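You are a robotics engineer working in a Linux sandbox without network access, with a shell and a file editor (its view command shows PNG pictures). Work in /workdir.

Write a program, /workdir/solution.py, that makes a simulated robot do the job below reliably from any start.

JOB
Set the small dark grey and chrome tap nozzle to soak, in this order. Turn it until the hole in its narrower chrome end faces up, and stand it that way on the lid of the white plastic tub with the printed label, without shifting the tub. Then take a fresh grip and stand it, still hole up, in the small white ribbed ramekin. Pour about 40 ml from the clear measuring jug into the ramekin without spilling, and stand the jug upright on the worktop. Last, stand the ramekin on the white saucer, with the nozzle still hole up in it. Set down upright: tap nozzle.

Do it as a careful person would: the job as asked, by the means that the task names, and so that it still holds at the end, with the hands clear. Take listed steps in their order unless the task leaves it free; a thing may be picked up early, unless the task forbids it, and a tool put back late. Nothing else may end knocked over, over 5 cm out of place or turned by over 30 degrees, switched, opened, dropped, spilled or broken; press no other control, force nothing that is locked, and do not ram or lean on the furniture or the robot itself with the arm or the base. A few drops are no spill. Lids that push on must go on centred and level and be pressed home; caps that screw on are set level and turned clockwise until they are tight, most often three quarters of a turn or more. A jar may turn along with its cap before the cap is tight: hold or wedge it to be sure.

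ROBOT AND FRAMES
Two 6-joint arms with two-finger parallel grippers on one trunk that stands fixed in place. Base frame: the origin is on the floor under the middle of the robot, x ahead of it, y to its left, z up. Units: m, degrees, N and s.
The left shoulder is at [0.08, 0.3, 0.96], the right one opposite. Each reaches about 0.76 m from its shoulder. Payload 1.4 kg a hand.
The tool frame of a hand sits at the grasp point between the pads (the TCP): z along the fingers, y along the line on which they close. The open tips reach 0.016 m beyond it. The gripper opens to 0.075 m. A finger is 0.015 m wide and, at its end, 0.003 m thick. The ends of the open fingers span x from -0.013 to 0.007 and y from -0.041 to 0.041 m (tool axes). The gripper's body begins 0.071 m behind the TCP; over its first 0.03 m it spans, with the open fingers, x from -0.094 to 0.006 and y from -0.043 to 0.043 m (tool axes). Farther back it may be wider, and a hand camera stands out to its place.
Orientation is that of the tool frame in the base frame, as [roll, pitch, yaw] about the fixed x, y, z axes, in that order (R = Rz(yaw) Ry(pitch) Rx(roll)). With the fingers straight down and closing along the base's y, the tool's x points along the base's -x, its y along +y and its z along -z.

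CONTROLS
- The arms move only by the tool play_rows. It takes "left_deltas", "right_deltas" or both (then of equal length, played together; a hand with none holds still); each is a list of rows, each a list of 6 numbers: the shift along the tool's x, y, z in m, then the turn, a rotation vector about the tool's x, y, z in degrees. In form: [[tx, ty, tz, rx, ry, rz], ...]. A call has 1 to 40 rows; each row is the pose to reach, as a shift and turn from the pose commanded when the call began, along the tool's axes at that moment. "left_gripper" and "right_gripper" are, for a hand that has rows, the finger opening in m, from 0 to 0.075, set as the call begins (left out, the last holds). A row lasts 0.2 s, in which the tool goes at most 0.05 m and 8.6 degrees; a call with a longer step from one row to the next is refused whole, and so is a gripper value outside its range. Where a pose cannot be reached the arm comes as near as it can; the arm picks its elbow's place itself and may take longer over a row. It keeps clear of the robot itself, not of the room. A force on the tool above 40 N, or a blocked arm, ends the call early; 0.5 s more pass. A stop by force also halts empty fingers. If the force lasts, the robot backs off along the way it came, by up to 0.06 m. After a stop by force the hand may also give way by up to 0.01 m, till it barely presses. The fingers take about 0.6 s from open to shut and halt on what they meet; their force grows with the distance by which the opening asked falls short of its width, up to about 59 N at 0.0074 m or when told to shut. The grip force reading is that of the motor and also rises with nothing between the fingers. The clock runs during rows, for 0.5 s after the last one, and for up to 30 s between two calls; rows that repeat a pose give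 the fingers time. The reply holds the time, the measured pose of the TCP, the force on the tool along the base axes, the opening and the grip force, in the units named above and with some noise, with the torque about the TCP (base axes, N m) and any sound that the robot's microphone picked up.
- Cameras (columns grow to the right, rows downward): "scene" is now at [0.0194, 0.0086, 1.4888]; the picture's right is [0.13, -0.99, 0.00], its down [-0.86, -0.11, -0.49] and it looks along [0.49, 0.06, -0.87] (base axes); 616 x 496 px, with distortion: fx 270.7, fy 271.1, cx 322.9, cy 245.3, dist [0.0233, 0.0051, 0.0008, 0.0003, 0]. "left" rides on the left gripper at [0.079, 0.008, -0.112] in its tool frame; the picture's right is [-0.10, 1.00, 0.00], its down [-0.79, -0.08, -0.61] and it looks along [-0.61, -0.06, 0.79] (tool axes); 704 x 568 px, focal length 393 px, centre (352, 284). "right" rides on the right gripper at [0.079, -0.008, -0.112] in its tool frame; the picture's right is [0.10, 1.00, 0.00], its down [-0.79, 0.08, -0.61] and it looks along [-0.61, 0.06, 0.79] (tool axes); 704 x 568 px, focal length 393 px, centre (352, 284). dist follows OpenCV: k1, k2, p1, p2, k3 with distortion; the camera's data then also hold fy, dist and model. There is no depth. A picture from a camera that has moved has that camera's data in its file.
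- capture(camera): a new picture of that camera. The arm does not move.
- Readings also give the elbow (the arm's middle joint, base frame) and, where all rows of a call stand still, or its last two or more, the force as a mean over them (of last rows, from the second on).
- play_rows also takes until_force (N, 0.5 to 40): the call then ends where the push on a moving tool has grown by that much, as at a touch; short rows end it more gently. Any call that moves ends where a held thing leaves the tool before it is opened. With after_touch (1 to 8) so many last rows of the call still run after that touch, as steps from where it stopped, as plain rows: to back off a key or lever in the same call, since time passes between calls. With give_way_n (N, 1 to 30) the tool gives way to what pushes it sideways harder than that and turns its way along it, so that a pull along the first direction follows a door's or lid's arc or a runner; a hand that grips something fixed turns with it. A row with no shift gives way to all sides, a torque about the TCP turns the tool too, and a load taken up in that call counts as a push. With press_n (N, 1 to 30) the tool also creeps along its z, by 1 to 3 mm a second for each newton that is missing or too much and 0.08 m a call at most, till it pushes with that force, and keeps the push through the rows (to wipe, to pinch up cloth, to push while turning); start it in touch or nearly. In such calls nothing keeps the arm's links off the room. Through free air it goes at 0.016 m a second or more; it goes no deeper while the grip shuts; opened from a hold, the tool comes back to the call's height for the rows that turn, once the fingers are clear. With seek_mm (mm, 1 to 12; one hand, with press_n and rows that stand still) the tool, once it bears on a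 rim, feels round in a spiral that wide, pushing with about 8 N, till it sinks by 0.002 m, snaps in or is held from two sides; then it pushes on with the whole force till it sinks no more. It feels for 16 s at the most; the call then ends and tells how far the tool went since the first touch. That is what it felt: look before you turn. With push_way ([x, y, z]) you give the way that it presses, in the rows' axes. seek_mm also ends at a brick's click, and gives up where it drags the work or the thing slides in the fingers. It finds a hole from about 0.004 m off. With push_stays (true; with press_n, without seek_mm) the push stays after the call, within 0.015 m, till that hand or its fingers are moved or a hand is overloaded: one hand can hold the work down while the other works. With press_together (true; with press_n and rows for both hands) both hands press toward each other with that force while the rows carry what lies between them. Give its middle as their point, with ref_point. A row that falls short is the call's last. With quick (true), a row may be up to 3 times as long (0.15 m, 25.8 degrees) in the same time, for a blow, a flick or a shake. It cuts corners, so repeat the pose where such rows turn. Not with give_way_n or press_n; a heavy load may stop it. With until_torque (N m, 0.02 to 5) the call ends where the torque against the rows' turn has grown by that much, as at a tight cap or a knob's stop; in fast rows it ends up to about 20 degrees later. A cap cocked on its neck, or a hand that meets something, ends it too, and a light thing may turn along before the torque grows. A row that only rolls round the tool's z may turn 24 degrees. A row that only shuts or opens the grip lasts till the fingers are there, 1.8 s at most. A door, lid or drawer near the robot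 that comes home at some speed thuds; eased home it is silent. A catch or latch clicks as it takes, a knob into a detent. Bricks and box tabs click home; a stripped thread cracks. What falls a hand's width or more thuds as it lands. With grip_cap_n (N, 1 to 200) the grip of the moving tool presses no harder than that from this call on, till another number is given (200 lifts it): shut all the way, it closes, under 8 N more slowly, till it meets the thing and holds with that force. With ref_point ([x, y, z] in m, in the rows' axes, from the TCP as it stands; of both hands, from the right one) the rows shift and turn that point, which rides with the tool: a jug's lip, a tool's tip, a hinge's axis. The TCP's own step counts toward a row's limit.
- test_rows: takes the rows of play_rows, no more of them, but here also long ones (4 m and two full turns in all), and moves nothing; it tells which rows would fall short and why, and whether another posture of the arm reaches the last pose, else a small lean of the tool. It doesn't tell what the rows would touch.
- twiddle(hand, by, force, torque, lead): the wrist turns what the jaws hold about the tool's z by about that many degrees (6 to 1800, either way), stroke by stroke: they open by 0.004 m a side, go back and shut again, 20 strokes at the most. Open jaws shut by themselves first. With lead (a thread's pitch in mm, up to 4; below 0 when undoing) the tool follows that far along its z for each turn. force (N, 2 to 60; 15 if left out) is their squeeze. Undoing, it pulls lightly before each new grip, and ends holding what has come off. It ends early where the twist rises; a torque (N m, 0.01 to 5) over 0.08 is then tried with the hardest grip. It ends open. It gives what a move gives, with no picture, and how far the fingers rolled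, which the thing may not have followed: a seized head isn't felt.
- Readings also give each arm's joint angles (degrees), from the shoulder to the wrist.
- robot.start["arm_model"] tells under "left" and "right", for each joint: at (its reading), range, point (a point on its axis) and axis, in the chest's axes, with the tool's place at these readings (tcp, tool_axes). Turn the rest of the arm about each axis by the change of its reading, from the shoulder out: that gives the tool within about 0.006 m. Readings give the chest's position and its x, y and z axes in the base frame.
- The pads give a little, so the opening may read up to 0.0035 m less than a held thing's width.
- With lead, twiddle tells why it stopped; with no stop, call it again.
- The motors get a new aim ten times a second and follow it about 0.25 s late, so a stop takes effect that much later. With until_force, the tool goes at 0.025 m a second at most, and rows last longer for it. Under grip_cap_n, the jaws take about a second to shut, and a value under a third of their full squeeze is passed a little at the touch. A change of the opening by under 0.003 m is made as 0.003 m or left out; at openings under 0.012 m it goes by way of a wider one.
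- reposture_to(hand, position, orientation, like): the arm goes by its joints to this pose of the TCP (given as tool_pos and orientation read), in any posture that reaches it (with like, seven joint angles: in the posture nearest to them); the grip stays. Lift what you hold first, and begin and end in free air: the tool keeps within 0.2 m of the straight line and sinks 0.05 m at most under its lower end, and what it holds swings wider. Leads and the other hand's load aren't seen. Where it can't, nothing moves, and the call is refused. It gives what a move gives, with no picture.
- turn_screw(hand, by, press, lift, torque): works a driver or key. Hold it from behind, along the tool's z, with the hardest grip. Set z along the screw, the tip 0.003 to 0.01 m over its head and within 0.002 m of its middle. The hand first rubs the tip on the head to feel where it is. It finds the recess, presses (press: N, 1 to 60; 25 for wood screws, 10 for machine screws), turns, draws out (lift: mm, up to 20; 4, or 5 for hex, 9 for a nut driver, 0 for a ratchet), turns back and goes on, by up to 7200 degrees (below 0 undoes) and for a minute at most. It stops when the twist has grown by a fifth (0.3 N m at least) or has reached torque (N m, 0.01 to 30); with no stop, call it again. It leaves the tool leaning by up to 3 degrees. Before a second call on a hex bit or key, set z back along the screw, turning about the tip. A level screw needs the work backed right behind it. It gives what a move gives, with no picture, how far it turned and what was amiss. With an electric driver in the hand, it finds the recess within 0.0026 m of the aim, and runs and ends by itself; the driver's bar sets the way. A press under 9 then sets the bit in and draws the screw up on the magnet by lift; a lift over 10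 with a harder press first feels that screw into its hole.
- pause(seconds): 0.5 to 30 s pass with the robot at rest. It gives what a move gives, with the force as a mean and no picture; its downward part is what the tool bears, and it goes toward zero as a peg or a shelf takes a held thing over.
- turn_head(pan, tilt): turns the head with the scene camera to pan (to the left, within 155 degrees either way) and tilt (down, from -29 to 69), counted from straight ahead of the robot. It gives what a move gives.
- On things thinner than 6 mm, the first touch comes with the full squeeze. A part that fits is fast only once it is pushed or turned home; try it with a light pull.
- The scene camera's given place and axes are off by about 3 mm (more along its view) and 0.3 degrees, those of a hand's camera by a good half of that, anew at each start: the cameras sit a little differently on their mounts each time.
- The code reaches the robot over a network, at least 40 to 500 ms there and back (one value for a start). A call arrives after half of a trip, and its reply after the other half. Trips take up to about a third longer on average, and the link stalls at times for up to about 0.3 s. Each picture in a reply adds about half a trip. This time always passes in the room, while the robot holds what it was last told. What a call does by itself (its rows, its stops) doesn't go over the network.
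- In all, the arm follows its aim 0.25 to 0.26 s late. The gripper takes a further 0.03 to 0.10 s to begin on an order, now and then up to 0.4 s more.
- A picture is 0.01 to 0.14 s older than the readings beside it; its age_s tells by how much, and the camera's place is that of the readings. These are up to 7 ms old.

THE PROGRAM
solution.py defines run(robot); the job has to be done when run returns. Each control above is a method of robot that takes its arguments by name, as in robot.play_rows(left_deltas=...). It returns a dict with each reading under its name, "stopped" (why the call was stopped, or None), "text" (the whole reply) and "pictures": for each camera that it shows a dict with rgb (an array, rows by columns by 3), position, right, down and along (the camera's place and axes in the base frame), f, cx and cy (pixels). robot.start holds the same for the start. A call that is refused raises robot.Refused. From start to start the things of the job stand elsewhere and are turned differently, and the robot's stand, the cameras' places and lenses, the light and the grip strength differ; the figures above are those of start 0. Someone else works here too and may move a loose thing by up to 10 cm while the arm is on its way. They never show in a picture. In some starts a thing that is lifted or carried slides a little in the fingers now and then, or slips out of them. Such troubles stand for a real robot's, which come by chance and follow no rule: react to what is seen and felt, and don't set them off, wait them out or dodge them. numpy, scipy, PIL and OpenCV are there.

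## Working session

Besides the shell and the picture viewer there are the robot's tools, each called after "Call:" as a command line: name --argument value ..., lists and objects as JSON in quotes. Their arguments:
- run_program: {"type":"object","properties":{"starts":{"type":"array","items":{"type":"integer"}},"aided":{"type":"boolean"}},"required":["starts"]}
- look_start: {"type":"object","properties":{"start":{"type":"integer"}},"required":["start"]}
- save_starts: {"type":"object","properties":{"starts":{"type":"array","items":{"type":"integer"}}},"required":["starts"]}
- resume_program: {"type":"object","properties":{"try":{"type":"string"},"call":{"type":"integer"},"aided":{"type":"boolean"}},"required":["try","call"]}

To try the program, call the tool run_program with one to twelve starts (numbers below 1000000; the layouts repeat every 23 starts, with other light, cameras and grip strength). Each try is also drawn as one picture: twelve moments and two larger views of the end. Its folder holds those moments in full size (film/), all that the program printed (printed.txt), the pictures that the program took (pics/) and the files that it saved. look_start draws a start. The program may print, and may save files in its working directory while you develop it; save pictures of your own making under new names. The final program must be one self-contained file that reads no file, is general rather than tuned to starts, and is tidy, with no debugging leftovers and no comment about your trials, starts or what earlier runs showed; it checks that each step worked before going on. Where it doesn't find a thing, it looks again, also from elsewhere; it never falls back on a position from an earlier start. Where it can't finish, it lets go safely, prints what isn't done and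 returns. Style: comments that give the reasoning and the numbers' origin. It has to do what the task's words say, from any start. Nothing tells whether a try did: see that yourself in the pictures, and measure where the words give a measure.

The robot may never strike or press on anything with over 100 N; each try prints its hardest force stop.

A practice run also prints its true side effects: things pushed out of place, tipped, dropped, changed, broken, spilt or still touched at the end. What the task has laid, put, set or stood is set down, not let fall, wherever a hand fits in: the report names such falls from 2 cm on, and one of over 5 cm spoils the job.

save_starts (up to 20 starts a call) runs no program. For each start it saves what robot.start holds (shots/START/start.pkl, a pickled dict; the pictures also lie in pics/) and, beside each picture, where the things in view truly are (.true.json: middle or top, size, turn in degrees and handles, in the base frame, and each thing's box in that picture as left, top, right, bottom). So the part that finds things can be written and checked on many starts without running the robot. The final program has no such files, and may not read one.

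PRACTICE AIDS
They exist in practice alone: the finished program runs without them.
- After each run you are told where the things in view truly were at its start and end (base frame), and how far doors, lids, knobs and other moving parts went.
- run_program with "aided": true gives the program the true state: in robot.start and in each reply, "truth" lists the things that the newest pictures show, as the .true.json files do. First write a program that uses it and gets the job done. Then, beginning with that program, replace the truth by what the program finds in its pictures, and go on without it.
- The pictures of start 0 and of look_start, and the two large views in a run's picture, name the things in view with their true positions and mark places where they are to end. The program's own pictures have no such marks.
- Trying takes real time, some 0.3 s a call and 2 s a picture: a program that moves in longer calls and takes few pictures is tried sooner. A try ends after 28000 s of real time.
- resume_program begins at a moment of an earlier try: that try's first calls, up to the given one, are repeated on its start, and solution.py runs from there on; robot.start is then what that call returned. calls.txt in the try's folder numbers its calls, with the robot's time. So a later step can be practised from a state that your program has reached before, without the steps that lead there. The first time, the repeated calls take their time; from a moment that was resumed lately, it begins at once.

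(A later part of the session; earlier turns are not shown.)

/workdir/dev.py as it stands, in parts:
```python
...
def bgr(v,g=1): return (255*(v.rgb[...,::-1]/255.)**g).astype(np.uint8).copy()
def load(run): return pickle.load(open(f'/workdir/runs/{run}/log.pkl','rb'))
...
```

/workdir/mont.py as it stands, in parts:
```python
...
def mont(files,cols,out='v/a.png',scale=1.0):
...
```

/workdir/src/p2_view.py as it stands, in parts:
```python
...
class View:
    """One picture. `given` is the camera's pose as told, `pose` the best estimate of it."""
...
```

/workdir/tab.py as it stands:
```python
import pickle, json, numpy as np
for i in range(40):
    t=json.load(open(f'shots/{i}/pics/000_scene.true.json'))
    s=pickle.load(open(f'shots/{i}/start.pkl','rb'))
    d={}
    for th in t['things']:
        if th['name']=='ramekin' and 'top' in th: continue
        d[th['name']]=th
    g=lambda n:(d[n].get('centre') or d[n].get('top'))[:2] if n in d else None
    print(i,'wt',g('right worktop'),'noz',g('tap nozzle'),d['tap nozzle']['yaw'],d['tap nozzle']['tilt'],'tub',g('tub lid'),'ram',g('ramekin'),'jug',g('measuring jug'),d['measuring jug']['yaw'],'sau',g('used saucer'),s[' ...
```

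```bash
cd /workdir && cat src/p2_view.py && cat dev.py && cat mont.py && cat e3.py
```

```text
# ---------------------------------------------------------------- pictures
# Everything is measured in one way: a model's outline is drawn into the picture, the nearest
# edges are sought across it, and the model's numbers are moved until the two agree.

def sample(image, uv):
    """The image's values at pixel places, interpolated."""
    flat = np.clip(uv, -9, 9999).astype(np.float32).reshape(-1, 2)
    rows = -(-len(flat) // 1024)  # remap takes at most 32767 places a row
    table = np.resize(flat, (max(rows, 1), 1024, 2))
    values = cv2.remap(image, table, None, cv2.INTER_LINEAR, borderMode=cv2.BORDER_CONSTANT)
    return values.reshape((-1,) + image.shape[2:])[:len(flat)].reshape(uv.shape[:-1] + image.shape[2:])


def blur(image, sigma):
    return cv2.GaussianBlur(image, (0, 0), sigma)


def circle(radius, height, count=120):
    return radius * level(np.arange(count) * 2 * np.pi / count) + height * Z


def solid(rings):
    """Points on a body of revolution that is given as (radius, height) pairs."""
    return np.vstack([circle(*ring) for ring in rings])


def across(tangents):
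    return unit(np.stack([tangents[:, 1], -tangents[:, 0]], -1))


class View:
    """One picture. `given` is the camera's pose as told, `pose` the best estimate of it."""

    def __init__(self, camera, picture):
        self.camera = camera
        self.rgb = picture["rgb"].astype(np.float32)
        self.grey = blur(self.rgb.mean(2), 0.7)
        self.given = shift(picture["position"])
        axes = np.array([picture["right"], picture["down"], picture["along"]]).T
        self.given[:3, :3] = Rotation.from_matrix(axes).as_matrix()
        self.pose = self.given
        self.focal = np.array([picture["f"], picture.get("fy", picture["f"])])
        self.middle = np.array([picture["cx"], picture["cy"]]) - 0.5  # pixel centres are whole numbers
        self.distortion = picture.get("dist", np.zeros(5))
        self.free = np.zeros(self.grey.shape, np.uint8)  # 1 where nothing of the robot is in the way
        self.free[4:-4, 4:-4] = 1

    def project(self, points, pose=None):
        local = carry(inverse(self.pose if pose is None else pose), points)
        x, y = np.moveaxis(np.clip(local[..., :2] / np.maximum(local[..., 2:], 1e-3), -3, 3), -1, 0)
        k1, k2, p1, p2, k3 = self.distortion
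        r2 = x * x + y * y
        radial = 1 + r2 * (k1 + r2 * (k2 + r2 * k3))
        bent = [x * radial + 2 * p1 * x * y + p2 * (r2 + 2 * x * x),
                y * radial + 2 * p2 * x * y + p1 * (r2 + 2 * y * y)]
        return np.stack(bent, -1) * self.focal + self.middle

    def in_front(self, points):
        return bool((carry(inverse(self.pose), points)[:, 2] > 0.015).all())

    def cover(self, points, margin=0):
        """A mask of the picture's part that a convex body covers, widened by a margin in pixels."""
        mask = np.zeros_like(self.free)
        points = points[carry(inverse(self.pose), points)[:, 2] > 0.015]
        if len(points) > 2:
            hull = cv2.convexHull(np.round(self.project(points)).astype(np.int32))
            cv2.fillConvexPoly(mask, hull, 1)
            if margin:
                cv2.polylines(mask, [hull], True, int(margin > 0), 2 * abs(margin))
        return mask

    def outline(self, points, pose):
        """Evenly spaced points on a convex body's silhouette, in its own frame, with outward normals."""
        uv = self.project(carry(pose, points))
        corners = cv2.convexHull(uv.astype(np.float32), returnPoints=False)[:, 0]
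        corners = np.append(corners, corners[0])
        sides = np.diff(uv[corners], axis=0)
        walked = np.append(0, np.cumsum(np.linalg.norm(sides, axis=1) + 1e-9))
        stops = np.linspace(0, walked[-1], int(np.clip(walked[-1] / 4, 32, 200)), endpoint=False)
        side = np.searchsorted(walked, stops, "right") - 1
        part = ((stops - walked[side]) / np.diff(walked)[side])[:, None]
        return points[corners[side]] * (1 - part) + points[corners[side + 1]] * part, across(sides[side])

    def edges(self, uv, normals, reach, kind):
        """Offset and strength of the best edge across each point, the nearer ones preferred.

        kind: "light" or "dark" for a body lighter or darker than its ground, "either", or "line"
        for a thin light line. Strength is in grey levels.
        """
        steps = np.arange(-reach - 3, reach + 3.1, 0.5)
        along = np.stack([-normals[:, 1], normals[:, 0]], -1)[:, None]
        places = uv[:, None] + normals[:, None] * steps[:, None]
        cut = sum(sample(self.grey, places + side * along) for side in (-1.2, 0, 1.2)) / 3
        if kind == "line":
            response = cut[:, 6:-6] - (cut[:, :-12] + cut[:, 12:]) / 2 - np.abs(cut[:, :-12] - cut[:, 12:]) / 4
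        else:
            fall = cut[:, 4:-8] - cut[:, 8:-4]
            response = {"light": fall, "dark": -fall, "either": np.abs(fall)}[kind]
        steps = steps[6:-6]
        response = response * (sample(self.free, places[:, 6:-6]) > 0)
        best = np.clip((response * np.exp(-0.5 * (steps / reach) ** 2)).argmax(1), 1, len(steps) - 2)
        before, peak, after = (response[np.arange(len(uv)), best + k] for k in (-1, 0, 1))
        fine = np.clip((before - after) / np.minimum(2 * (before - 2 * peak + after), -1e-6), -1, 1)
        return steps[best] + 0.5 * fine, peak


class Trace:
    """Outline points of one thing in one view; pixels(x) tells where they fall for the numbers x."""

    def __init__(self, name, view, pixels, normals, kind, contrast=10.0):
        self.name, self.view, self.pixels, self.normals = name, view, pixels, normals
        self.kind, self.contrast = kind, contrast


def fit(traces, start, covariance, reaches, mean=None):
    """Fit numbers x, with a Gaussian prior, so that the outlines traces(x) lie on edges.

    The search narrows through `reaches` (pixels). Returns x, its covariance, and for each traced
    thing how many points were in view and how many of them ended on an edge.
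    """
    x = np.array(start, float)
    mean = x.copy() if mean is None else mean
    prior = np.linalg.inv(covariance)
    information, support = prior, {}
    for reach in reaches:
        parts = [t for t in traces(x) if len(t.normals)]
        if not parts:
            return x, np.linalg.inv(information), {}
        found = [t.view.edges(t.pixels(x), t.normals, reach, t.kind) for t in parts]
        strong = np.concatenate([strength > t.contrast for t, (_, strength) in zip(parts, found)])

        def depths(numbers):
            return np.concatenate([(t.pixels(numbers) * t.normals).sum(1) for t in parts])

        here = depths(x)
        goal = here + np.concatenate([offset for offset, _ in found])
        slope = np.array([(depths(x + 1e-5 * e) - here) / 1e-5 for e in np.eye(len(x))]).T
        step = np.zeros(len(x))
        scale = max(reach / 4, 0.7)
        for _ in range(5):
            # Cauchy weights shed wrong edges. Neighbouring points err alike, so each counts as
            # no better than 1.5 px, though it is found to a fifth of a pixel.
            miss = here + slope @ step - goal
            weight = strong / (1 + (miss / scale) ** 2) / max(scale, 1.5) ** 2
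            information = slope.T @ (slope * weight[:, None]) + prior
            step -= np.linalg.solve(information, slope.T @ (weight * miss) + prior @ (x + step - mean))
        hits = strong & (np.abs(depths(x + step) - goal) < 1.3)
        x = x + step
        names = np.concatenate([[t.name] * len(t.normals) for t in parts])
        support = {t.name: (int((names == t.name).sum()), int(hits[names == t.name].sum())) for t in parts}
    return x, np.linalg.inv(information), support


def share(support, name, least=20):
    """The share of a thing's outline that lay on edges; 0 if too little of it was in view."""
    points, hits = support.get(name, (0, 0))
    return hits / max(points, least)


import glob,pickle,json,sys,time
for f in sorted(glob.glob('/workdir/src/p*.py')): exec(compile(open(f).read(),f,'exec'))
from mont import mont
np.set_printoptions(precision=4,suppress=True,linewidth=170)
def draw(im,uv,col=(0,255,0),s=1,off=(0,0),r=1):
    for u,v in np.reshape(uv,(-1,2))-off:
        if abs(u)<5000 and abs(v)<5000: cv2.circle(im,(int(round((u+.5)*s-.5)),int(round((v+.5)*s-.5))),r,col,-1)
def bgr(v,g=1): return (255*(v.rgb[...,::-1]/255.)**g).astype(np.uint8).copy()
def load(run): return pickle.load(open(f'/workdir/runs/{run}/log.pkl','rb'))
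def tru(r,name):
    t=[x for x in r['truth'] if x['name']==name and (name=='used saucer' or 'centre' in x)]
    return t[0] if t else None
def crop(v,uv,half,size,g=1,pts=(),flip=True):
    c=np.round(uv).astype(int); im=cv2.copyMakeBorder(bgr(v,g),400,400,400,400,0); c=np.clip(c,-200,800); x,y=c-half
    im=cv2.resize(im[y+400:y+400+2*half,x+400:x+400+2*half],(size,size),interpolation=cv2.INTER_CUBIC)
    for p,col in zip(pts,[(0,255,0),(0,0,255),(255,255,0),(255,0,255)]*3): draw(im,p,col,size/(2*half),(x,y))
    return im[::-1,::-1].copy() if flip and v.camera!='scene' else im
import sys,cv2,numpy as np
def mont(files,cols,out='v/a.png',scale=1.0):
    ims=[cv2.imread(f) if isinstance(f,str) else f for f in files]
    ims=[cv2.resize(i,None,fx=scale,fy=scale,interpolation=cv2.INTER_AREA if scale<1 else cv2.INTER_CUBIC) for i in ims]
    h=max(i.shape[0] for i in ims); w=max(i.shape[1] for i in ims)
    rows=(len(ims)+cols-1)//cols; M=np.zeros((rows*h,cols*w,3),np.uint8)
    for k,i in enumerate(ims):
        if i.ndim==2: i=cv2.cvtColor(i,cv2.COLOR_GRAY2BGR)
        M[k//cols*h:k//cols*h+i.shape[0],k%cols*w:k%cols*w+i.shape[1]]=i
    cv2.imwrite(out,M)
if __name__=='__main__': mont(sys.argv[3:],int(sys.argv[1]),scale=float(sys.argv[2]))
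import pickle
def run(robot):
    log=[]; S={'r':robot.start}; T=robot.start
    def keep(r,tag): S['r']={**S['r'],**r}; log.append((tag,S['r']))
    keep(robot.start,'start')
    def jq(h): return np.array(S['r'][h+'_joint angles'])[JOINTS]*DEG
    def go(tg,tag='mv',**kw):
        n=int(max(np.abs(q-jq(h)).max() for h,q in tg.items())/(4*DEG))+1; rows={}
        for h,q in tg.items():
            P=forward(h,np.linspace(jq(h),q,n+1))[0]; D=inverse(P[0])@P[1:]
            rows[h+'_deltas']=np.c_[origin(D),rotvec_of(D)/DEG].tolist()
        keep(robot.play_rows(**rows,**kw),tag)
    def cap(c,tag): keep(robot.capture(camera=c),tag)
    tg={}
    for h in SIDE:
        q=jq(h)
        while origin(forward(h,q)[0])[2]<1.1: q[1]-=.02
        tg[h]=q
    go(tg)
    park=np.array([-85,-10,85,70,90,0])*DEG
    go({h:park for h in SIDE}); keep(robot.turn_head(pan=0,tilt=52),'head'); cap('scene','scene')
    for h in SIDE: cap(h,'fing')
    jug=np.array([t for t in T['truth'] if t['name']=='measuring jug'][0]['centre'])
    if abs(jug[0]-.507)<.002 or abs(jug[0]-.458)<.001:
        for g in (0.04,0.0,0.075):
            keep(robot.play_rows(left_deltas=[[0]*6]*4,right_deltas=[[0]*6]*4,left_gripper=g,right_gripper=g),'grip')
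            if g<.07:
                for h in SIDE: cap(h,'fing')
    ram=np.array([t for t in T['truth'] if t['name']=='ramekin' and 'centre' in t][0]['centre'])
    def view(tgt,az,pitch,d,tag):
        for pit in range(pitch,70,3):
            R=pointing(az,pit*DEG); P=shift(tgt)@R@shift(-np.array([.079,0,-.112])-d*np.array([-.28,0,.96])); q,sl=backward('left',P)
            if sl>0 and (q>LOWEST+.05).all() and (q<HIGHEST-.05).all(): go({'left':q}); cap('left',tag); return
        print('no view',tag)
    a0=azimuth_of(jug-arm_base('left'))
    go({'left':np.array([0,-10,85,70,90,0])*DEG})
    view(ram+[.04,0,0],azimuth_of(ram-arm_base('left'))+10*DEG,24,.4,'cal')
    view(jug,a0-40*DEG,24,.36,'jugA'); view(jug,a0,24,.36,'jugB'); view(jug,a0+40*DEG,24,.36,'jugC')
    pickle.dump(log,open('log.pkl','wb'))
```

```bash
cd /workdir && cat t4.py && cat fit.py && python3 tab.py
```

```text
from dev import *
def mount(h):
    M=shift([0.0789,0.0077*SIDE[h],-0.1121]); s=-SIDE[h]
    M[:3,:3]=Rotation.from_matrix([[.0977*s,-.787,-.6092],[.9952,.0772*s,.0598*s],[.0002,-.6121,.7908]]).as_matrix(); return M
V=[];keys=[]
for st in (0,1,2,4,6,8,9,10):
    for tag,r in load(f'006_start{st}'):
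        if tag=='fing':
            h=list(r['pictures'])[0]; v=View(h,r['pictures'][h]); v.pose=mount(h); v.gap=r[h+'_finger_gap']
            if (st,h) not in keys: keys.append((st,h))
            v.k=keys.index((st,h)); V.append(v)
# vertices: x, y beyond inner face, z
P0=np.array([[.005,.003,.016],[.006,.006,-.005],[.007,.026,-.045],[-.004,0,.016],[-.02,.001,-.012],[-.04,.002,-.04],[.005,0,.016]])
E=[(0,1,1),(1,2,1),(3,4,-1),(4,5,-1),(6,0,1)]
def traces(x):
    P=x[:21].reshape(7,3); out=[]
    for v in V:
        for sg in(-1,1):
            for a,b,side in E:
                if side<0 and v.gap<.03: continue
                t=np.linspace(.2,.8,2 if a==6 else 8)[:,None]
                def px(x,v=v,sg=sg,a=a,b=b,t=t):
                    P=x[:21].reshape(7,3); Q=(P[a]*(1-t)+P[b]*t+[0,v.gap/2,0])*[1,sg,1]
                    return v.project(Q-x[21+3*v.k:24+3*v.k])
                uv=px(x); n=across(np.gradient(uv,axis=0))*sg*side
                out.append(Trace(str((a,b)),v,px,n,'dark'))
    return out
x=np.r_[P0.ravel(),np.zeros(3*len(keys))]; sd=np.r_[[.003,.003,.0003,.003,.003,.005,.003,.006,.005,.003,.0003,.002,.01,.001,.002,.01,.002,.002,.003,.0003,.0003],[.0018]*3*len(keys)]
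x,c,sup=fit(traces,x,np.diag(sd**2),[20,14,10,6,4,3,3]); print(sup); print(x[:21].reshape(7,3)); print((x[21:].reshape(-1,3)*1e3).round(1).T)
ims=[]
for v in V[:6]:
    im=bgr(v,.6)
    for t in traces(x):
        if t.view is v: draw(im,t.pixels(x))
    ims.append(im[190:430,60:640])
mont(ims,3)
from scipy.optimize import least_squares
TOP=0.85
SH={'bowl':[(0.036,0.0),(0.062,0.03),(0.095,0.083),(0.094,0.085)],'tub':[(0.040,0.002),(0.0475,0.079),(0.0475,0.093),(0.046,0.095)],
    'ramekin':[(0.040,0.001),(0.045,0.042),(0.0435,0.0455)],'saucer':[(0.075,0.018),(0.074,0.02)]}
def sample(img,uv):
    uv=np.asarray(uv,np.float32); sh=uv.shape[:-1]; uv=uv.reshape(-1,sh[-1],2)
    return cv2.remap(img,uv[...,0],uv[...,1],cv2.INTER_LINEAR,borderMode=cv2.BORDER_REPLICATE).reshape(sh+img.shape[2:])
def outline(cam,rings,c,step=4,n=120):
    P=np.vstack([ring(c,r,TOP+z,n) for r,z in rings]); 
    if (((P-cam.p)@cam.R[:,2])<0.03).any(): return None
    uv=cam.px(P); idx=cv2.convexHull(uv.astype(np.float32),returnPoints=False,clockwise=False)[:,0]
    idx=np.r_[idx,idx[0]]; seg=np.diff(uv[idx],axis=0); ln=np.linalg.norm(seg,axis=1)+1e-9; s=np.r_[0,np.cumsum(ln)]
    t=np.linspace(0,s[-1],int(np.clip(s[-1]/step,24,200)),endpoint=False); k=np.searchsorted(s,t,'right')-1; w=(t-s[k])/ln[k]
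    N=np.c_[seg[k,1],-seg[k,0]]/ln[k,None]
    return idx[k],idx[k+1],w,N,uv[idx]
def pts(rings,c,o,n=120):
    P=np.vstack([ring(c,r,TOP+z,n) for r,z in rings]); return P[o[0]]*(1-o[2][:,None])+P[o[1]]*o[2][:,None]
def edges(g,uv,N,L):
    t=np.arange(-L-1,L+1.1,0.5); pr=sample(g,uv[:,None]+N[:,None]*t[:,None]); d=pr[:,:-4]-pr[:,4:]; t=t[2:-2]
    k=np.clip((d*np.exp(-0.5*(t/L)**2)).argmax(1),1,len(t)-2); i=np.arange(len(k)); a,b,c=d[i,k-1],d[i,k],d[i,k+1]
    return t[k]+0.5*np.clip(0.5*(a-c)/np.minimum(a-2*b+c,-1e-6),-1,1),b
def gmask(h):
    m=np.zeros((568,704),np.uint8)
    poly=np.array([[247,205],[262,215],[262,390],[345,395],[350,440],[430,445],[432,225],[455,222],[510,295],[610,370],[640,420],[640,568],[20,568],[20,400],[85,335],[195,260]])
    cv2.fillPoly(m,[poly],1); return m if h=='right' else m[:,::-1]
def observe(cam,h,objs,L,SH=SH):
    g=cv2.GaussianBlur(cam.rgb.astype(np.float32).mean(2),(0,0),0.7); out=[]
    O={k:outline(cam,SH[k],c) for k,c in objs.items()}; O={k:o for k,o in O.items() if o}
    for k,o in O.items():
        m=gmask(h).copy() if h!='scene' else np.zeros(g.shape,np.uint8)
        for k2,o2 in O.items():
            if k2!=k and np.abs(o2[4]).max()<5000:
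                m2=np.zeros_like(m); cv2.fillPoly(m2,[o2[4].astype(np.int32)],1); m|=cv2.dilate(m2,np.ones((7,7),np.uint8))
        m[:3]=m[-3:]=1; m[:,:3]=m[:,-3:]=1
        uv=cam.px(pts(SH[k],objs[k],o)); ok=sample(m,np.clip(uv,-5,2000))==0
        if ok.sum()<8: continue
        t,b=edges(g,np.clip(uv,-5,2000),o[3],L); ok&=b>12
        if ok.sum()>=8: out.append((k,[a[ok] for a in o[:4]],(uv+o[3]*t[:,None])[ok],b[ok]))
    return out
def locate(cam,h,objs,SH=SH):
    p0,R0=cam.p.copy(),cam.R.copy(); x=np.zeros(6)
    for L in (30,20,10,5,3,3):
        ob=observe(cam,h,objs,L,SH)
        if not ob: return None
        P=np.vstack([pts(SH[k],objs[k],o) for k,o,e,b in ob]); N=np.vstack([o[3] for k,o,e,b in ob]); E=np.vstack([e for k,o,e,b in ob])
        f=lambda x:np.r_[((cam.px(P,p0+x[:3],rot(x[3:])@R0)-E)*N).sum(1),x[:3]/0.01*L/6,x[3:]/0.05*L/6]
        s=least_squares(f,x,loss='cauchy',f_scale=L/6); x=s.x; cam.p=p0+x[:3]; cam.R=rot(x[3:])@R0
    cov=np.linalg.inv(s.jac.T@s.jac)
    return x,ob,np.median(np.abs(s.fun)),np.sqrt(np.diag(cov))
def coarse(cam,h,objs,tcp,span=7,SH=SH):
    g=cv2.GaussianBlur(np.log(cam.rgb.astype(np.float32).mean(2)+20),(0,0),3); P=[];N=[]
    O={k:outline(cam,SH[k],c,step=10) for k,c in objs.items()}; O={k:o for k,o in O.items() if o}
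    for k,o in O.items():
        X=pts(SH[k],objs[k],o); uv=cam.px(X); ok=(np.abs(uv-[352,284])<[400,330]).all(1)
        for k2,o2 in O.items():
            if k2!=k: ok&=np.array([cv2.pointPolygonTest(o2[4].astype(np.float32),(float(u),float(v)),False)<0 for u,v in uv])
        P.append(X[ok]);N.append(o[3][ok])
    P=np.vstack(P);N=np.vstack(N); gx,gy=cv2.Sobel(g,-1,1,0)/8,cv2.Sobel(g,-1,0,1)/8
    m=1-cv2.dilate(gmask(h),np.ones((9,9),np.uint8)); m[0]=m[-1]=0;m[:,0]=m[:,-1]=0; G=np.dstack([gx*m,gy*m])
    a=np.radians(np.arange(-span,span+.1,1.)); W=np.stack(np.meshgrid(a,a,a),-1).reshape(-1,3); Rs=Rot.from_rotvec(W).as_matrix()
    Q=np.einsum('nj,wjk->wnk',P-tcp,Rs)+tcp
    s=np.clip(-(sample(G,np.clip(cam.px(Q),-9,2000))*N).sum(2),-.06,.06).sum(1)*np.exp(-.5*(W**2).sum(1)/np.radians(12)**2)
    R=Rs[s.argmax()]; cam.p=tcp+R@(cam.p-tcp); cam.R=R@cam.R
def truth_objs(r):
    o={}
    for t in r['truth']:
        n={'noodle bowl':'bowl','tub lid':'tub','ramekin':'ramekin','used saucer':'saucer'}.get(t['name'])
        if n: o[n]=(t.get('centre') or t['top'])[:2]
    return o
0 wt [0.72, -0.15] noz [0.555, -0.302] 159.0 95 tub [0.483, -0.085] ram [0.42, 0.084] jug [0.507, 0.323] -115.0 sau [0.662, -0.02] [7.5, 60.7] [0.3032, 0.2999, 0.8921] 271
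1 wt [0.72, -0.15] noz [0.555, -0.302] 159.0 95 tub [0.541, -0.116] ram [0.525, 0.018] jug [0.458, 0.299] -83.0 sau [0.68, 0.0] [8.7, 44.0] [0.2993, 0.2434, 0.885] 308
2 wt [0.72, -0.2] noz [0.555, -0.352] 159.0 95 tub [0.474, -0.095] ram [0.455, 0.087] jug [0.478, 0.292] 36.0 sau [0.716, -0.154] [-1.5, 60.2] [0.3067, 0.3026, 0.8851] 241
3 wt [0.72, -0.15] noz [0.555, -0.302] 159.0 95 tub [0.438, -0.038] ram [0.444, 0.13] jug [0.463, 0.309] 19.0 sau [0.66, 0.028] [6.7, 53.1] [0.2941, 0.3757, 0.8633] 299
4 wt [0.72, -0.15] noz [0.555, -0.302] 159.0 95 tub [0.443, -0.069] ram [0.549, 0.118] jug [0.474, 0.292] -33.0 sau [0.655, -0.065] [5.0, 56.3] [0.2985, 0.2464, 0.8841] 287
5 wt [0.72, -0.15] noz [0.555, -0.302] 159.0 95 tub [0.418, -0.032] ram [0.552, 0.063] jug [0.496, 0.259] -100.0 sau [0.685, -0.087] [7.1, 50.7] [0.3069, 0.3003, 0.8855] 319
6 wt [0.72, -0.15] noz [0.555, -0.302] 159.0 95 tub [0.453, -0.133] ram [0.456, 0.061] jug [0.48, 0.291] 107.0 sau [0.66, -0.096] [3.7, 53.6] [0.3061, 0.303, 0.8854] 277
7 wt [0.72, -0.25] noz [0.555, -0.402] 159.0 95 tub [0.485, -0.18] ram [0.452, -0.045] jug [0.482, 0.192] -25.0 sau [0.732, -0.176] [2.9, 59.3] [0.3064, 0.2997, 0.8847] 277
8 wt [0.67, -0.2] noz [0.505, -0.352] 159.0 95 tub [0.432, -0.135] ram [0.434, -0.01] jug [0.441, 0.333] 58.0 sau [0.606, -0.025] [3.4, 47.5] [0.4853, 0.1961, 0.8888] 242
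9 wt [0.67, -0.15] noz [0.505, -0.302] 159.0 95 tub [0.468, -0.109] ram [0.478, 0.028] jug [0.408, 0.275] -126.0 sau [0.63, 0.0] [6.4, 52.7] [0.4972, 0.3008, 0.8847] 243
10 wt [0.72, -0.15] noz [0.555, -0.302] 159.0 95 tub [0.424, -0.049] ram [0.428, 0.068] jug [0.486, 0.221] -157.0 sau [0.661, -0.03] [6.2, 58.5] [0.3065, 0.3, 0.8851] 322
11 wt [0.72, -0.15] noz [0.555, -0.302] 159.0 95 tub [0.537, -0.038] ram [0.416, 0.074] jug [0.472, 0.28] -160.0 sau [0.723, -0.094] [10.0, 53.8] [0.3783, 0.4089, 0.8855] 256
12 wt [0.72, -0.15] noz [0.555, -0.302] 159.0 95 tub [0.499, -0.061] ram [0.453, 0.073] jug [0.446, 0.282] -68.0 sau [0.709, -0.077] [6.9, 47.6] [0.2369, 0.4624, 1.0344] 299
13 wt [0.72, -0.15] noz [0.555, -0.302] 159.0 95 tub [0.494, -0.118] ram [0.546, 0.066] jug [0.476, 0.331] 161.0 sau [0.68, 0.0] [10.9, 47.7] [0.2972, 0.246, 0.886] 303
14 wt [0.72, -0.2] noz [0.555, -0.352] 159.0 95 tub [0.486, -0.092] ram [0.485, 0.031] jug [0.489, 0.195] -165.0 sau [0.677, -0.099] [-0.1, 46.6] [0.3055, 0.3001, 0.8845] 272
15 wt [0.72, -0.15] noz [0.555, -0.302] 159.0 95 tub [0.464, -0.105] ram [0.457, 0.028] jug [0.477, 0.241] 166.0 sau [0.699, -0.094] [6.6, 49.7] [0.3786, 0.4074, 0.8863] 240
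16 wt [0.72, -0.05] noz [0.555, -0.202] 159.0 95 tub [0.457, -0.028] ram [0.508, 0.109] jug [0.479, 0.277] 107.0 sau [0.672, 0.0] [4.3, 47.5] [0.3021, 0.3001, 0.8914] 270
17 wt [0.72, -0.15] noz [0.555, -0.302] 159.0 95 tub [0.534, -0.132] ram [0.423, 0.042] jug [0.531, 0.289] -89.0 sau [0.709, -0.055] [6.7, 48.1] [0.305, 0.2982, 0.8857] 297
18 wt [0.67, -0.15] noz [0.505, -0.302] 159.0 95 tub [0.438, -0.095] ram [0.491, 0.096] jug [0.431, 0.349] 124.0 sau [0.63, 0.0] [6.9, 45.3] [0.4825, 0.1976, 0.8878] 266
19 wt [0.72, -0.15] noz [0.555, -0.302] 159.0 95 tub [0.532, -0.097] ram [0.52, 0.043] jug [0.5, 0.263] -60.0 sau [0.699, -0.057] [2.4, 54.6] [0.3066, 0.3014, 0.8848] 229
20 wt [0.72, -0.2] noz [0.555, -0.352] 159.0 95 tub [0.462, -0.181] ram [0.443, 0.022] jug [0.522, 0.233] -68.0 sau [0.627, -0.105] [1.0, 57.1] [0.3058, 0.2993, 0.8854] 313
21 wt [0.67, -0.25] noz [0.505, -0.402] 159.0 95 tub [0.378, -0.178] ram [0.413, -0.032] jug [0.452, 0.139] 85.0 sau [0.609, -0.099] [5.9, 46.3] [0.3975, 0.3032, 0.8852] 234
22 wt [0.72, -0.15] noz [0.555, -0.302] 159.0 95 tub [0.423, -0.109] ram [0.512, 0.054] jug [0.463, 0.276] 160.0 sau [0.709, -0.09] [13.3, 56.8] [0.3777, 0.4093, 0.8843] 233
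23 wt [0.72, -0.15] noz [0.555, -0.302] 159.0 95 tub [0.483, -0.085] ram [0.42, 0.084] jug [0.507, 0.323] -115.0 sau [0.662, -0.02] [6.3, 51.3] [0.303, 0.2991, 0.8918] 303
24 wt [0.72, -0.15] noz [0.555, -0.302] 159.0 95 tub [0.541, -0.116] ram [0.525, 0.018] jug [0.458, 0.299] -83.0 sau [0.68, 0.0] [13.5, 59.8] [0.3, 0.2458, 0.8851] 228
25 wt [0.72, -0.2] noz [0.555, -0.352] 159.0 95 tub [0.474, -0.095] ram [0.455, 0.087] jug [0.478, 0.292] 37.0 sau [0.716, -0.154] [6.0, 58.0] [0.3065, 0.3002, 0.8853] 233
26 wt [0.72, -0.15] noz [0.555, -0.302] 159.0 95 tub [0.438, -0.038] ram [0.444, 0.13] jug [0.46, 0.31] 19.0 sau [0.66, 0.028] [6.5, 47.5] [0.2928, 0.3784, 0.8636] 322
27 wt [0.72, -0.15] noz [0.555, -0.302] 159.0 95 tub [0.443, -0.069] ram [0.549, 0.118] jug [0.474, 0.292] -33.0 sau [0.655, -0.065] [9.2, 47.9] [0.2984, 0.2462, 0.884] 297
28 wt [0.72, -0.15] noz [0.555, -0.302] 159.0 95 tub [0.418, -0.032] ram [0.552, 0.063] jug [0.496, 0.259] -100.0 sau [0.685, -0.087] [10.8, 51.5] [0.3069, 0.2987, 0.8862] 297
29 wt [0.72, -0.15] noz [0.555, -0.302] 159.0 95 tub [0.453, -0.133] ram [0.456, 0.061] jug [0.48, 0.291] 107.0 sau [0.66, -0.096] [10.9, 52.1] [0.3059, 0.3003, 0.8853] 300
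30 wt [0.72, -0.25] noz [0.555, -0.402] 159.0 95 tub [0.485, -0.18] ram [0.452, -0.045] jug [0.482, 0.192] -25.0 sau [0.732, -0.176] [-8.7, 59.5] [0.3064, 0.2997, 0.8847] 230
31 wt [0.67, -0.2] noz [0.505, -0.352] 159.0 95 tub [0.432, -0.135] ram [0.434, -0.01] jug [0.441, 0.333] 58.0 sau [0.606, -0.025] [2.3, 60.3] [0.4838, 0.1946, 0.884] 242
32 wt [0.67, -0.15] noz [0.505, -0.302] 159.0 95 tub [0.468, -0.109] ram [0.478, 0.028] jug [0.408, 0.275] -126.0 sau [0.63, 0.0] [8.6, 54.8] [0.4969, 0.3006, 0.8846] 312
33 wt [0.72, -0.15] noz [0.555, -0.302] 159.0 95 tub [0.424, -0.049] ram [0.428, 0.068] jug [0.486, 0.221] -157.0 sau [0.661, -0.03] [8.8, 48.5] [0.3061, 0.3014, 0.8847] 263
34 wt [0.72, -0.15] noz [0.555, -0.302] 159.0 95 tub [0.537, -0.038] ram [0.416, 0.074] jug [0.472, 0.28] -160.0 sau [0.723, -0.094] [3.3, 55.8] [0.3786, 0.4096, 0.8856] 267
35 wt [0.72, -0.15] noz [0.555, -0.302] 159.0 95 tub [0.499, -0.061] ram [0.453, 0.073] jug [0.446, 0.282] -68.0 sau [0.709, -0.077] [6.4, 44.0] [0.2369, 0.4627, 1.0344] 320
36 wt [0.72, -0.15] noz [0.555, -0.302] 159.0 95 tub [0.494, -0.118] ram [0.546, 0.066] jug [0.476, 0.331] 161.0 sau [0.68, 0.0] [3.3, 53.1] [0.2983, 0.2463, 0.8863] 236
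37 wt [0.72, -0.2] noz [0.555, -0.352] 159.0 95 tub [0.486, -0.092] ram [0.485, 0.031] jug [0.489, 0.195] -165.0 sau [0.677, -0.099] [4.5, 51.5] [0.3061, 0.2998, 0.8848] 304
38 wt [0.72, -0.15] noz [0.555, -0.302] 159.0 95 tub [0.464, -0.105] ram [0.457, 0.028] jug [0.477, 0.241] 166.0 sau [0.699, -0.094] [8.7, 56.6] [0.3778, 0.4092, 0.8861] 262
39 wt [0.72, -0.05] noz [0.555, -0.202] 159.0 95 tub [0.457, -0.028] ram [0.508, 0.109] jug [0.479, 0.277] 106.0 sau [0.672, 0.0] [10.2, 55.8] [0.3026, 0.2992, 0.8898] 255
```

View /workdir/start0/pics/000_scene.png

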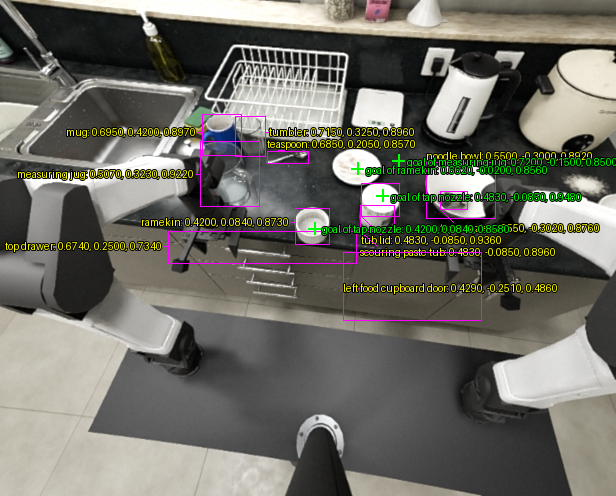

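```bash
cd /workdir && cat > t5.py <<'EOF'
from dev import *
L=load('004_start0'); ims=[]
for tag,r in L:
    if 'pictures' in r and r['pictures'] and tag in('noz1','noz2','tub','ram','ram2','sau','jug1','jug2','jug3'):
        h=list(r['pictures'])[0]; v=View(h,r['pictures'][h]); ims.append(bgr(v)[::-1,::-1].copy()); print(tag,h)
mont(ims,3,scale=.8)
print(L[0][1]['truth'])
EOF
python3 t5.py
```

```text
noz1 right
noz2 right
noz1 right
tub right
ram right
ram2 right
ram right
sau right
jug1 left
jug2 left
jug3 left
[{'name': 'tap nozzle', 'centre': [0.555, -0.302, 0.876], 'size': [0.041, 0.039, 0.058], 'yaw': 159.0, 'tilt': 95, 'foot_top_z': [0.848, 0.905]}, {'name': 'tub lid', 'centre': [0.483, -0.085, 0.936], 'size': [0.096, 0.094, 0.017], 'yaw': 131.0, 'tilt': 0, 'foot_top_z': [0.928, 0.945]}, {'name': 'ramekin', 'top': [0.42, 0.084, 0.858], 'size': [0.058, 0.058], 'yaw': -98.0}, {'name': 'measuring jug', 'centre': [0.507, 0.323, 0.922], 'size': [0.173, 0.12, 0.145], 'yaw': -115.0, 'tilt': 0, 'foot_top_z': [0.85, 0.995], 'handles': [[0.473, 0.25, 0.93]]}, {'name': 'ramekin', 'centre': [0.42, 0.084, 0.873], 'size': [0.09, 0.088, 0.046], 'yaw': -98.0, 'tilt': 0, 'foot_top_z': [0.85, 0.896]}, {'name': 'right worktop', 'top': [0.72, -0.15, 0.85], 'size': [1.32, 0.62], 'yaw': -90.0}, {'name': 'used saucer', 'top': [0.662, -0.02, 0.856], 'size': [0.07, 0.07], 'yaw': -91.0}, {'name': 'noodle bowl', 'centre': [0.55, -0.3, 0.892], 'size': [0.19, 0.187, 0.085], 'yaw': -90.0, 'tilt': 0, 'foot_top_z': [0.85, 0.935]}, {'name': 'scouring paste tub', 'centre': [0.483, -0.085, 0.896], 'size': [0.089, 0.089, 0.092], 'yaw': 131.0, 'tilt': 0, 'foot_top_z': [0.85, 0.942]}]
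```

View /workdir/v/a.png

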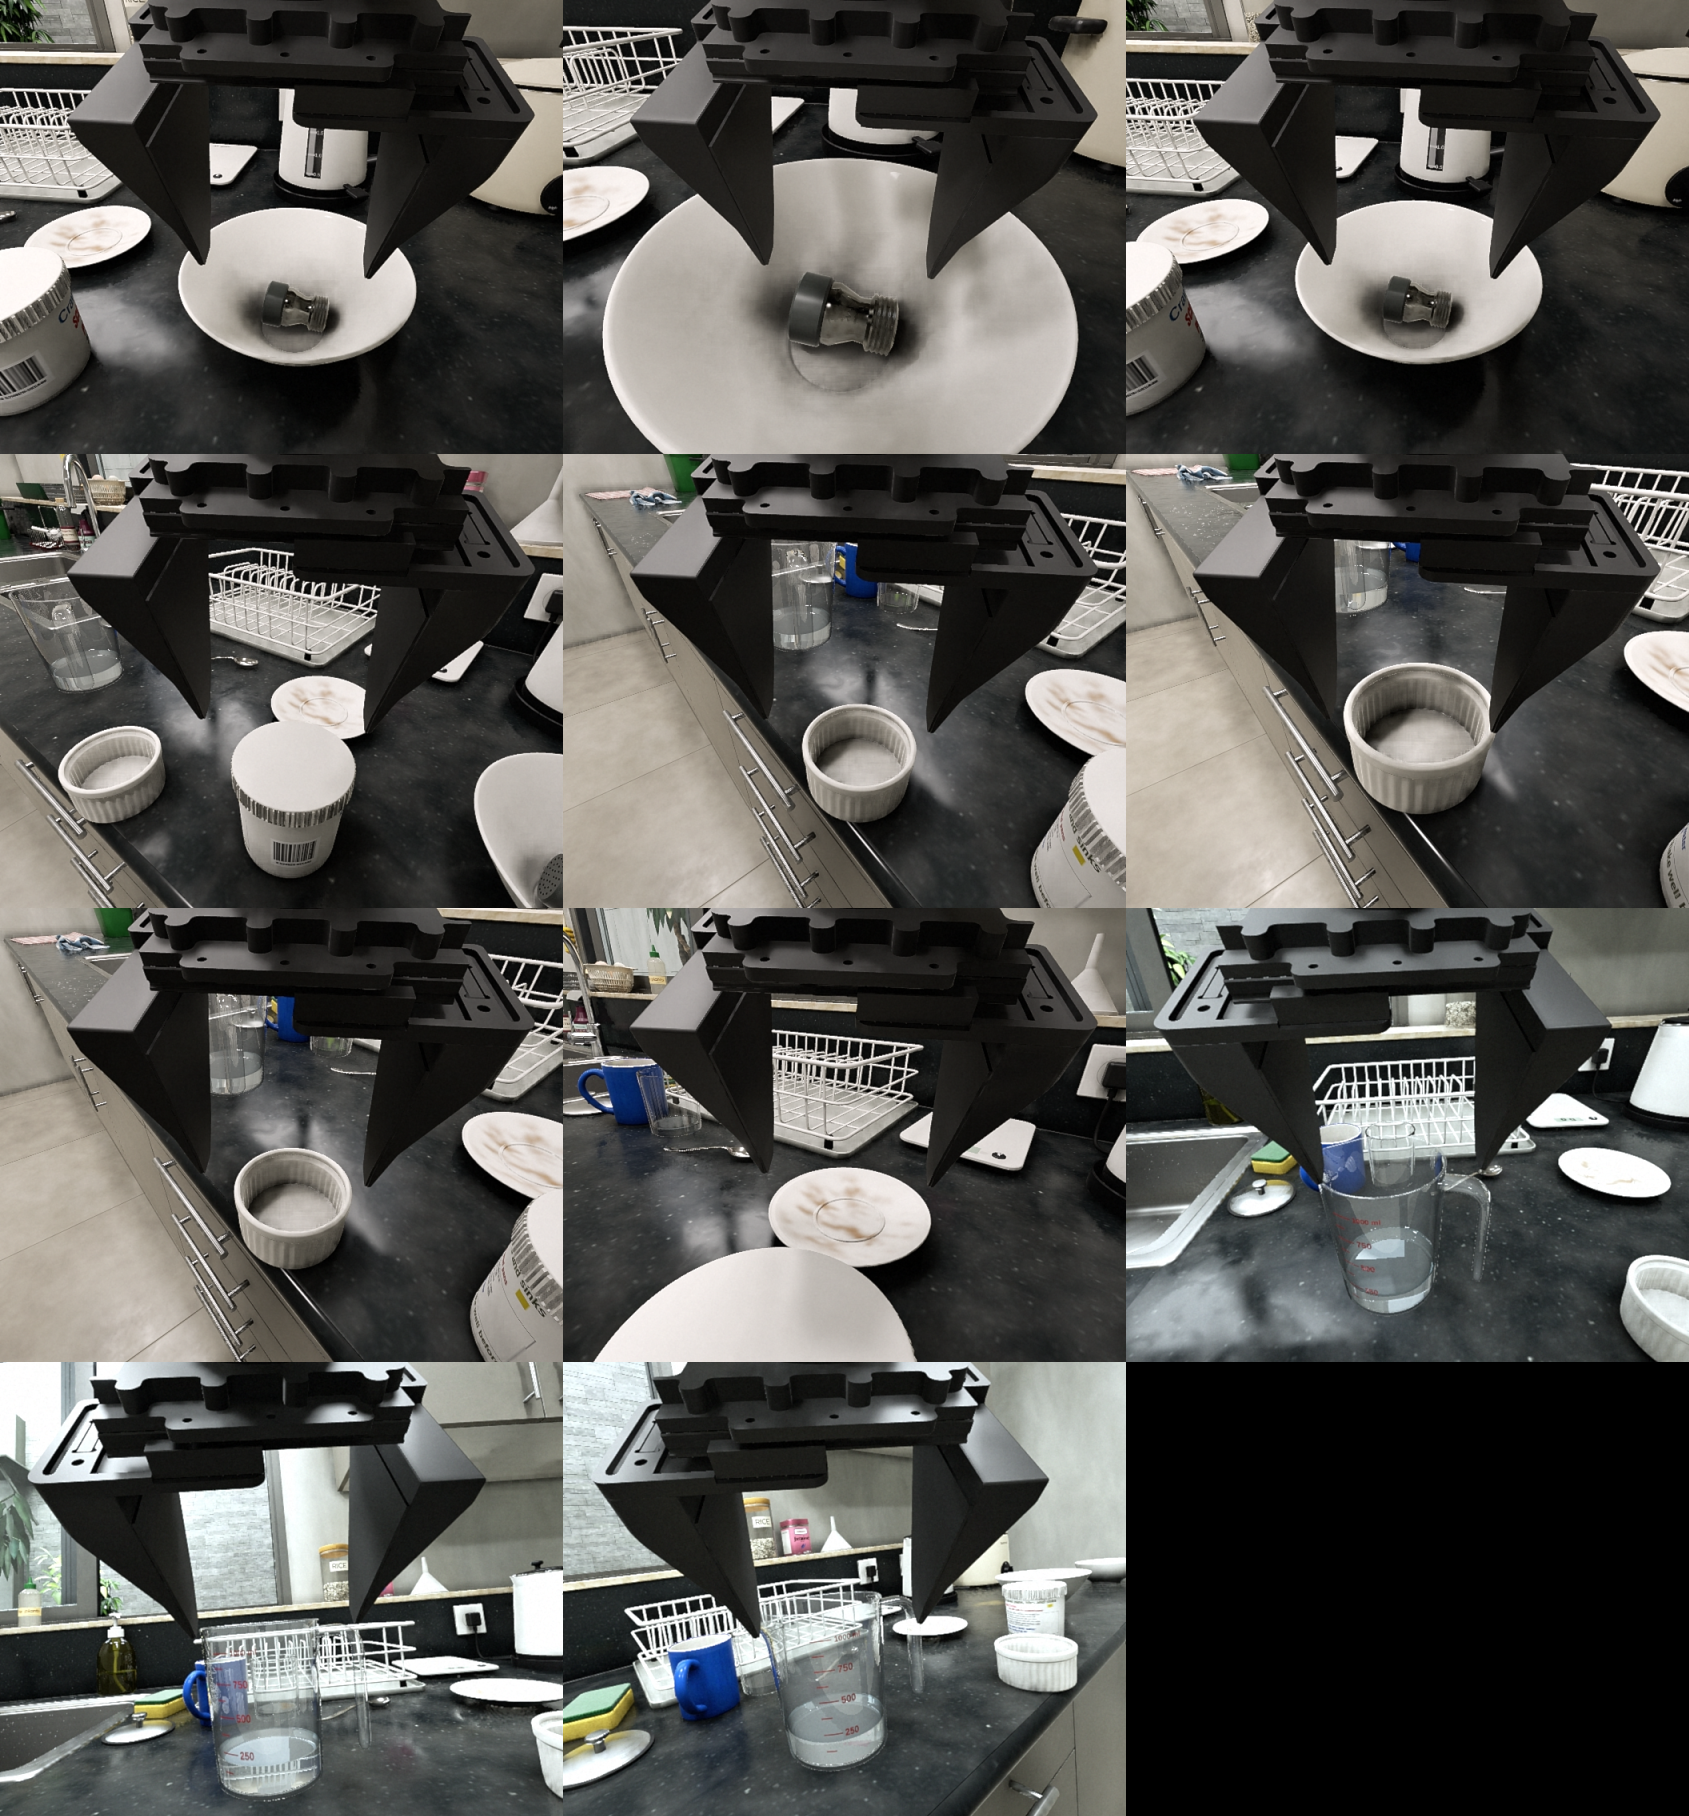

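```bash
cd /workdir && ls runs runs/004_start0/film runs/006_start0/film; python3 -c "
import cv2,glob
from mont import mont
f=sorted(glob.glob('runs/004_start0/film/*')); print(cv2.imread(f[0]).shape)
mont([f[i] for i in (2,5,8,10)],2,scale=1.0)"
```

```text
runs:
003_start0
004_start0
005_start0
005_start1
005_start7
006_start0
006_start1
006_start10
006_start2
006_start4
006_start6
006_start8
006_start9

runs/004_start0/film:
00_0s.png
01_6s.png
02_6s.png
03_7s.png
04_13s.png
05_20s.png
06_20s.png
07_26s.png
08_32s.png
09_38s.png
10_38s.png
11_42s.png

runs/006_start0/film:
00_0s.png
01_9s.png
02_9s.png
03_11s.png
04_17s.png
05_17s.png
06_25s.png
07_25s.png
08_33s.png
09_42s.png
10_42s.png
11_43s.png
(400, 640, 3)
```

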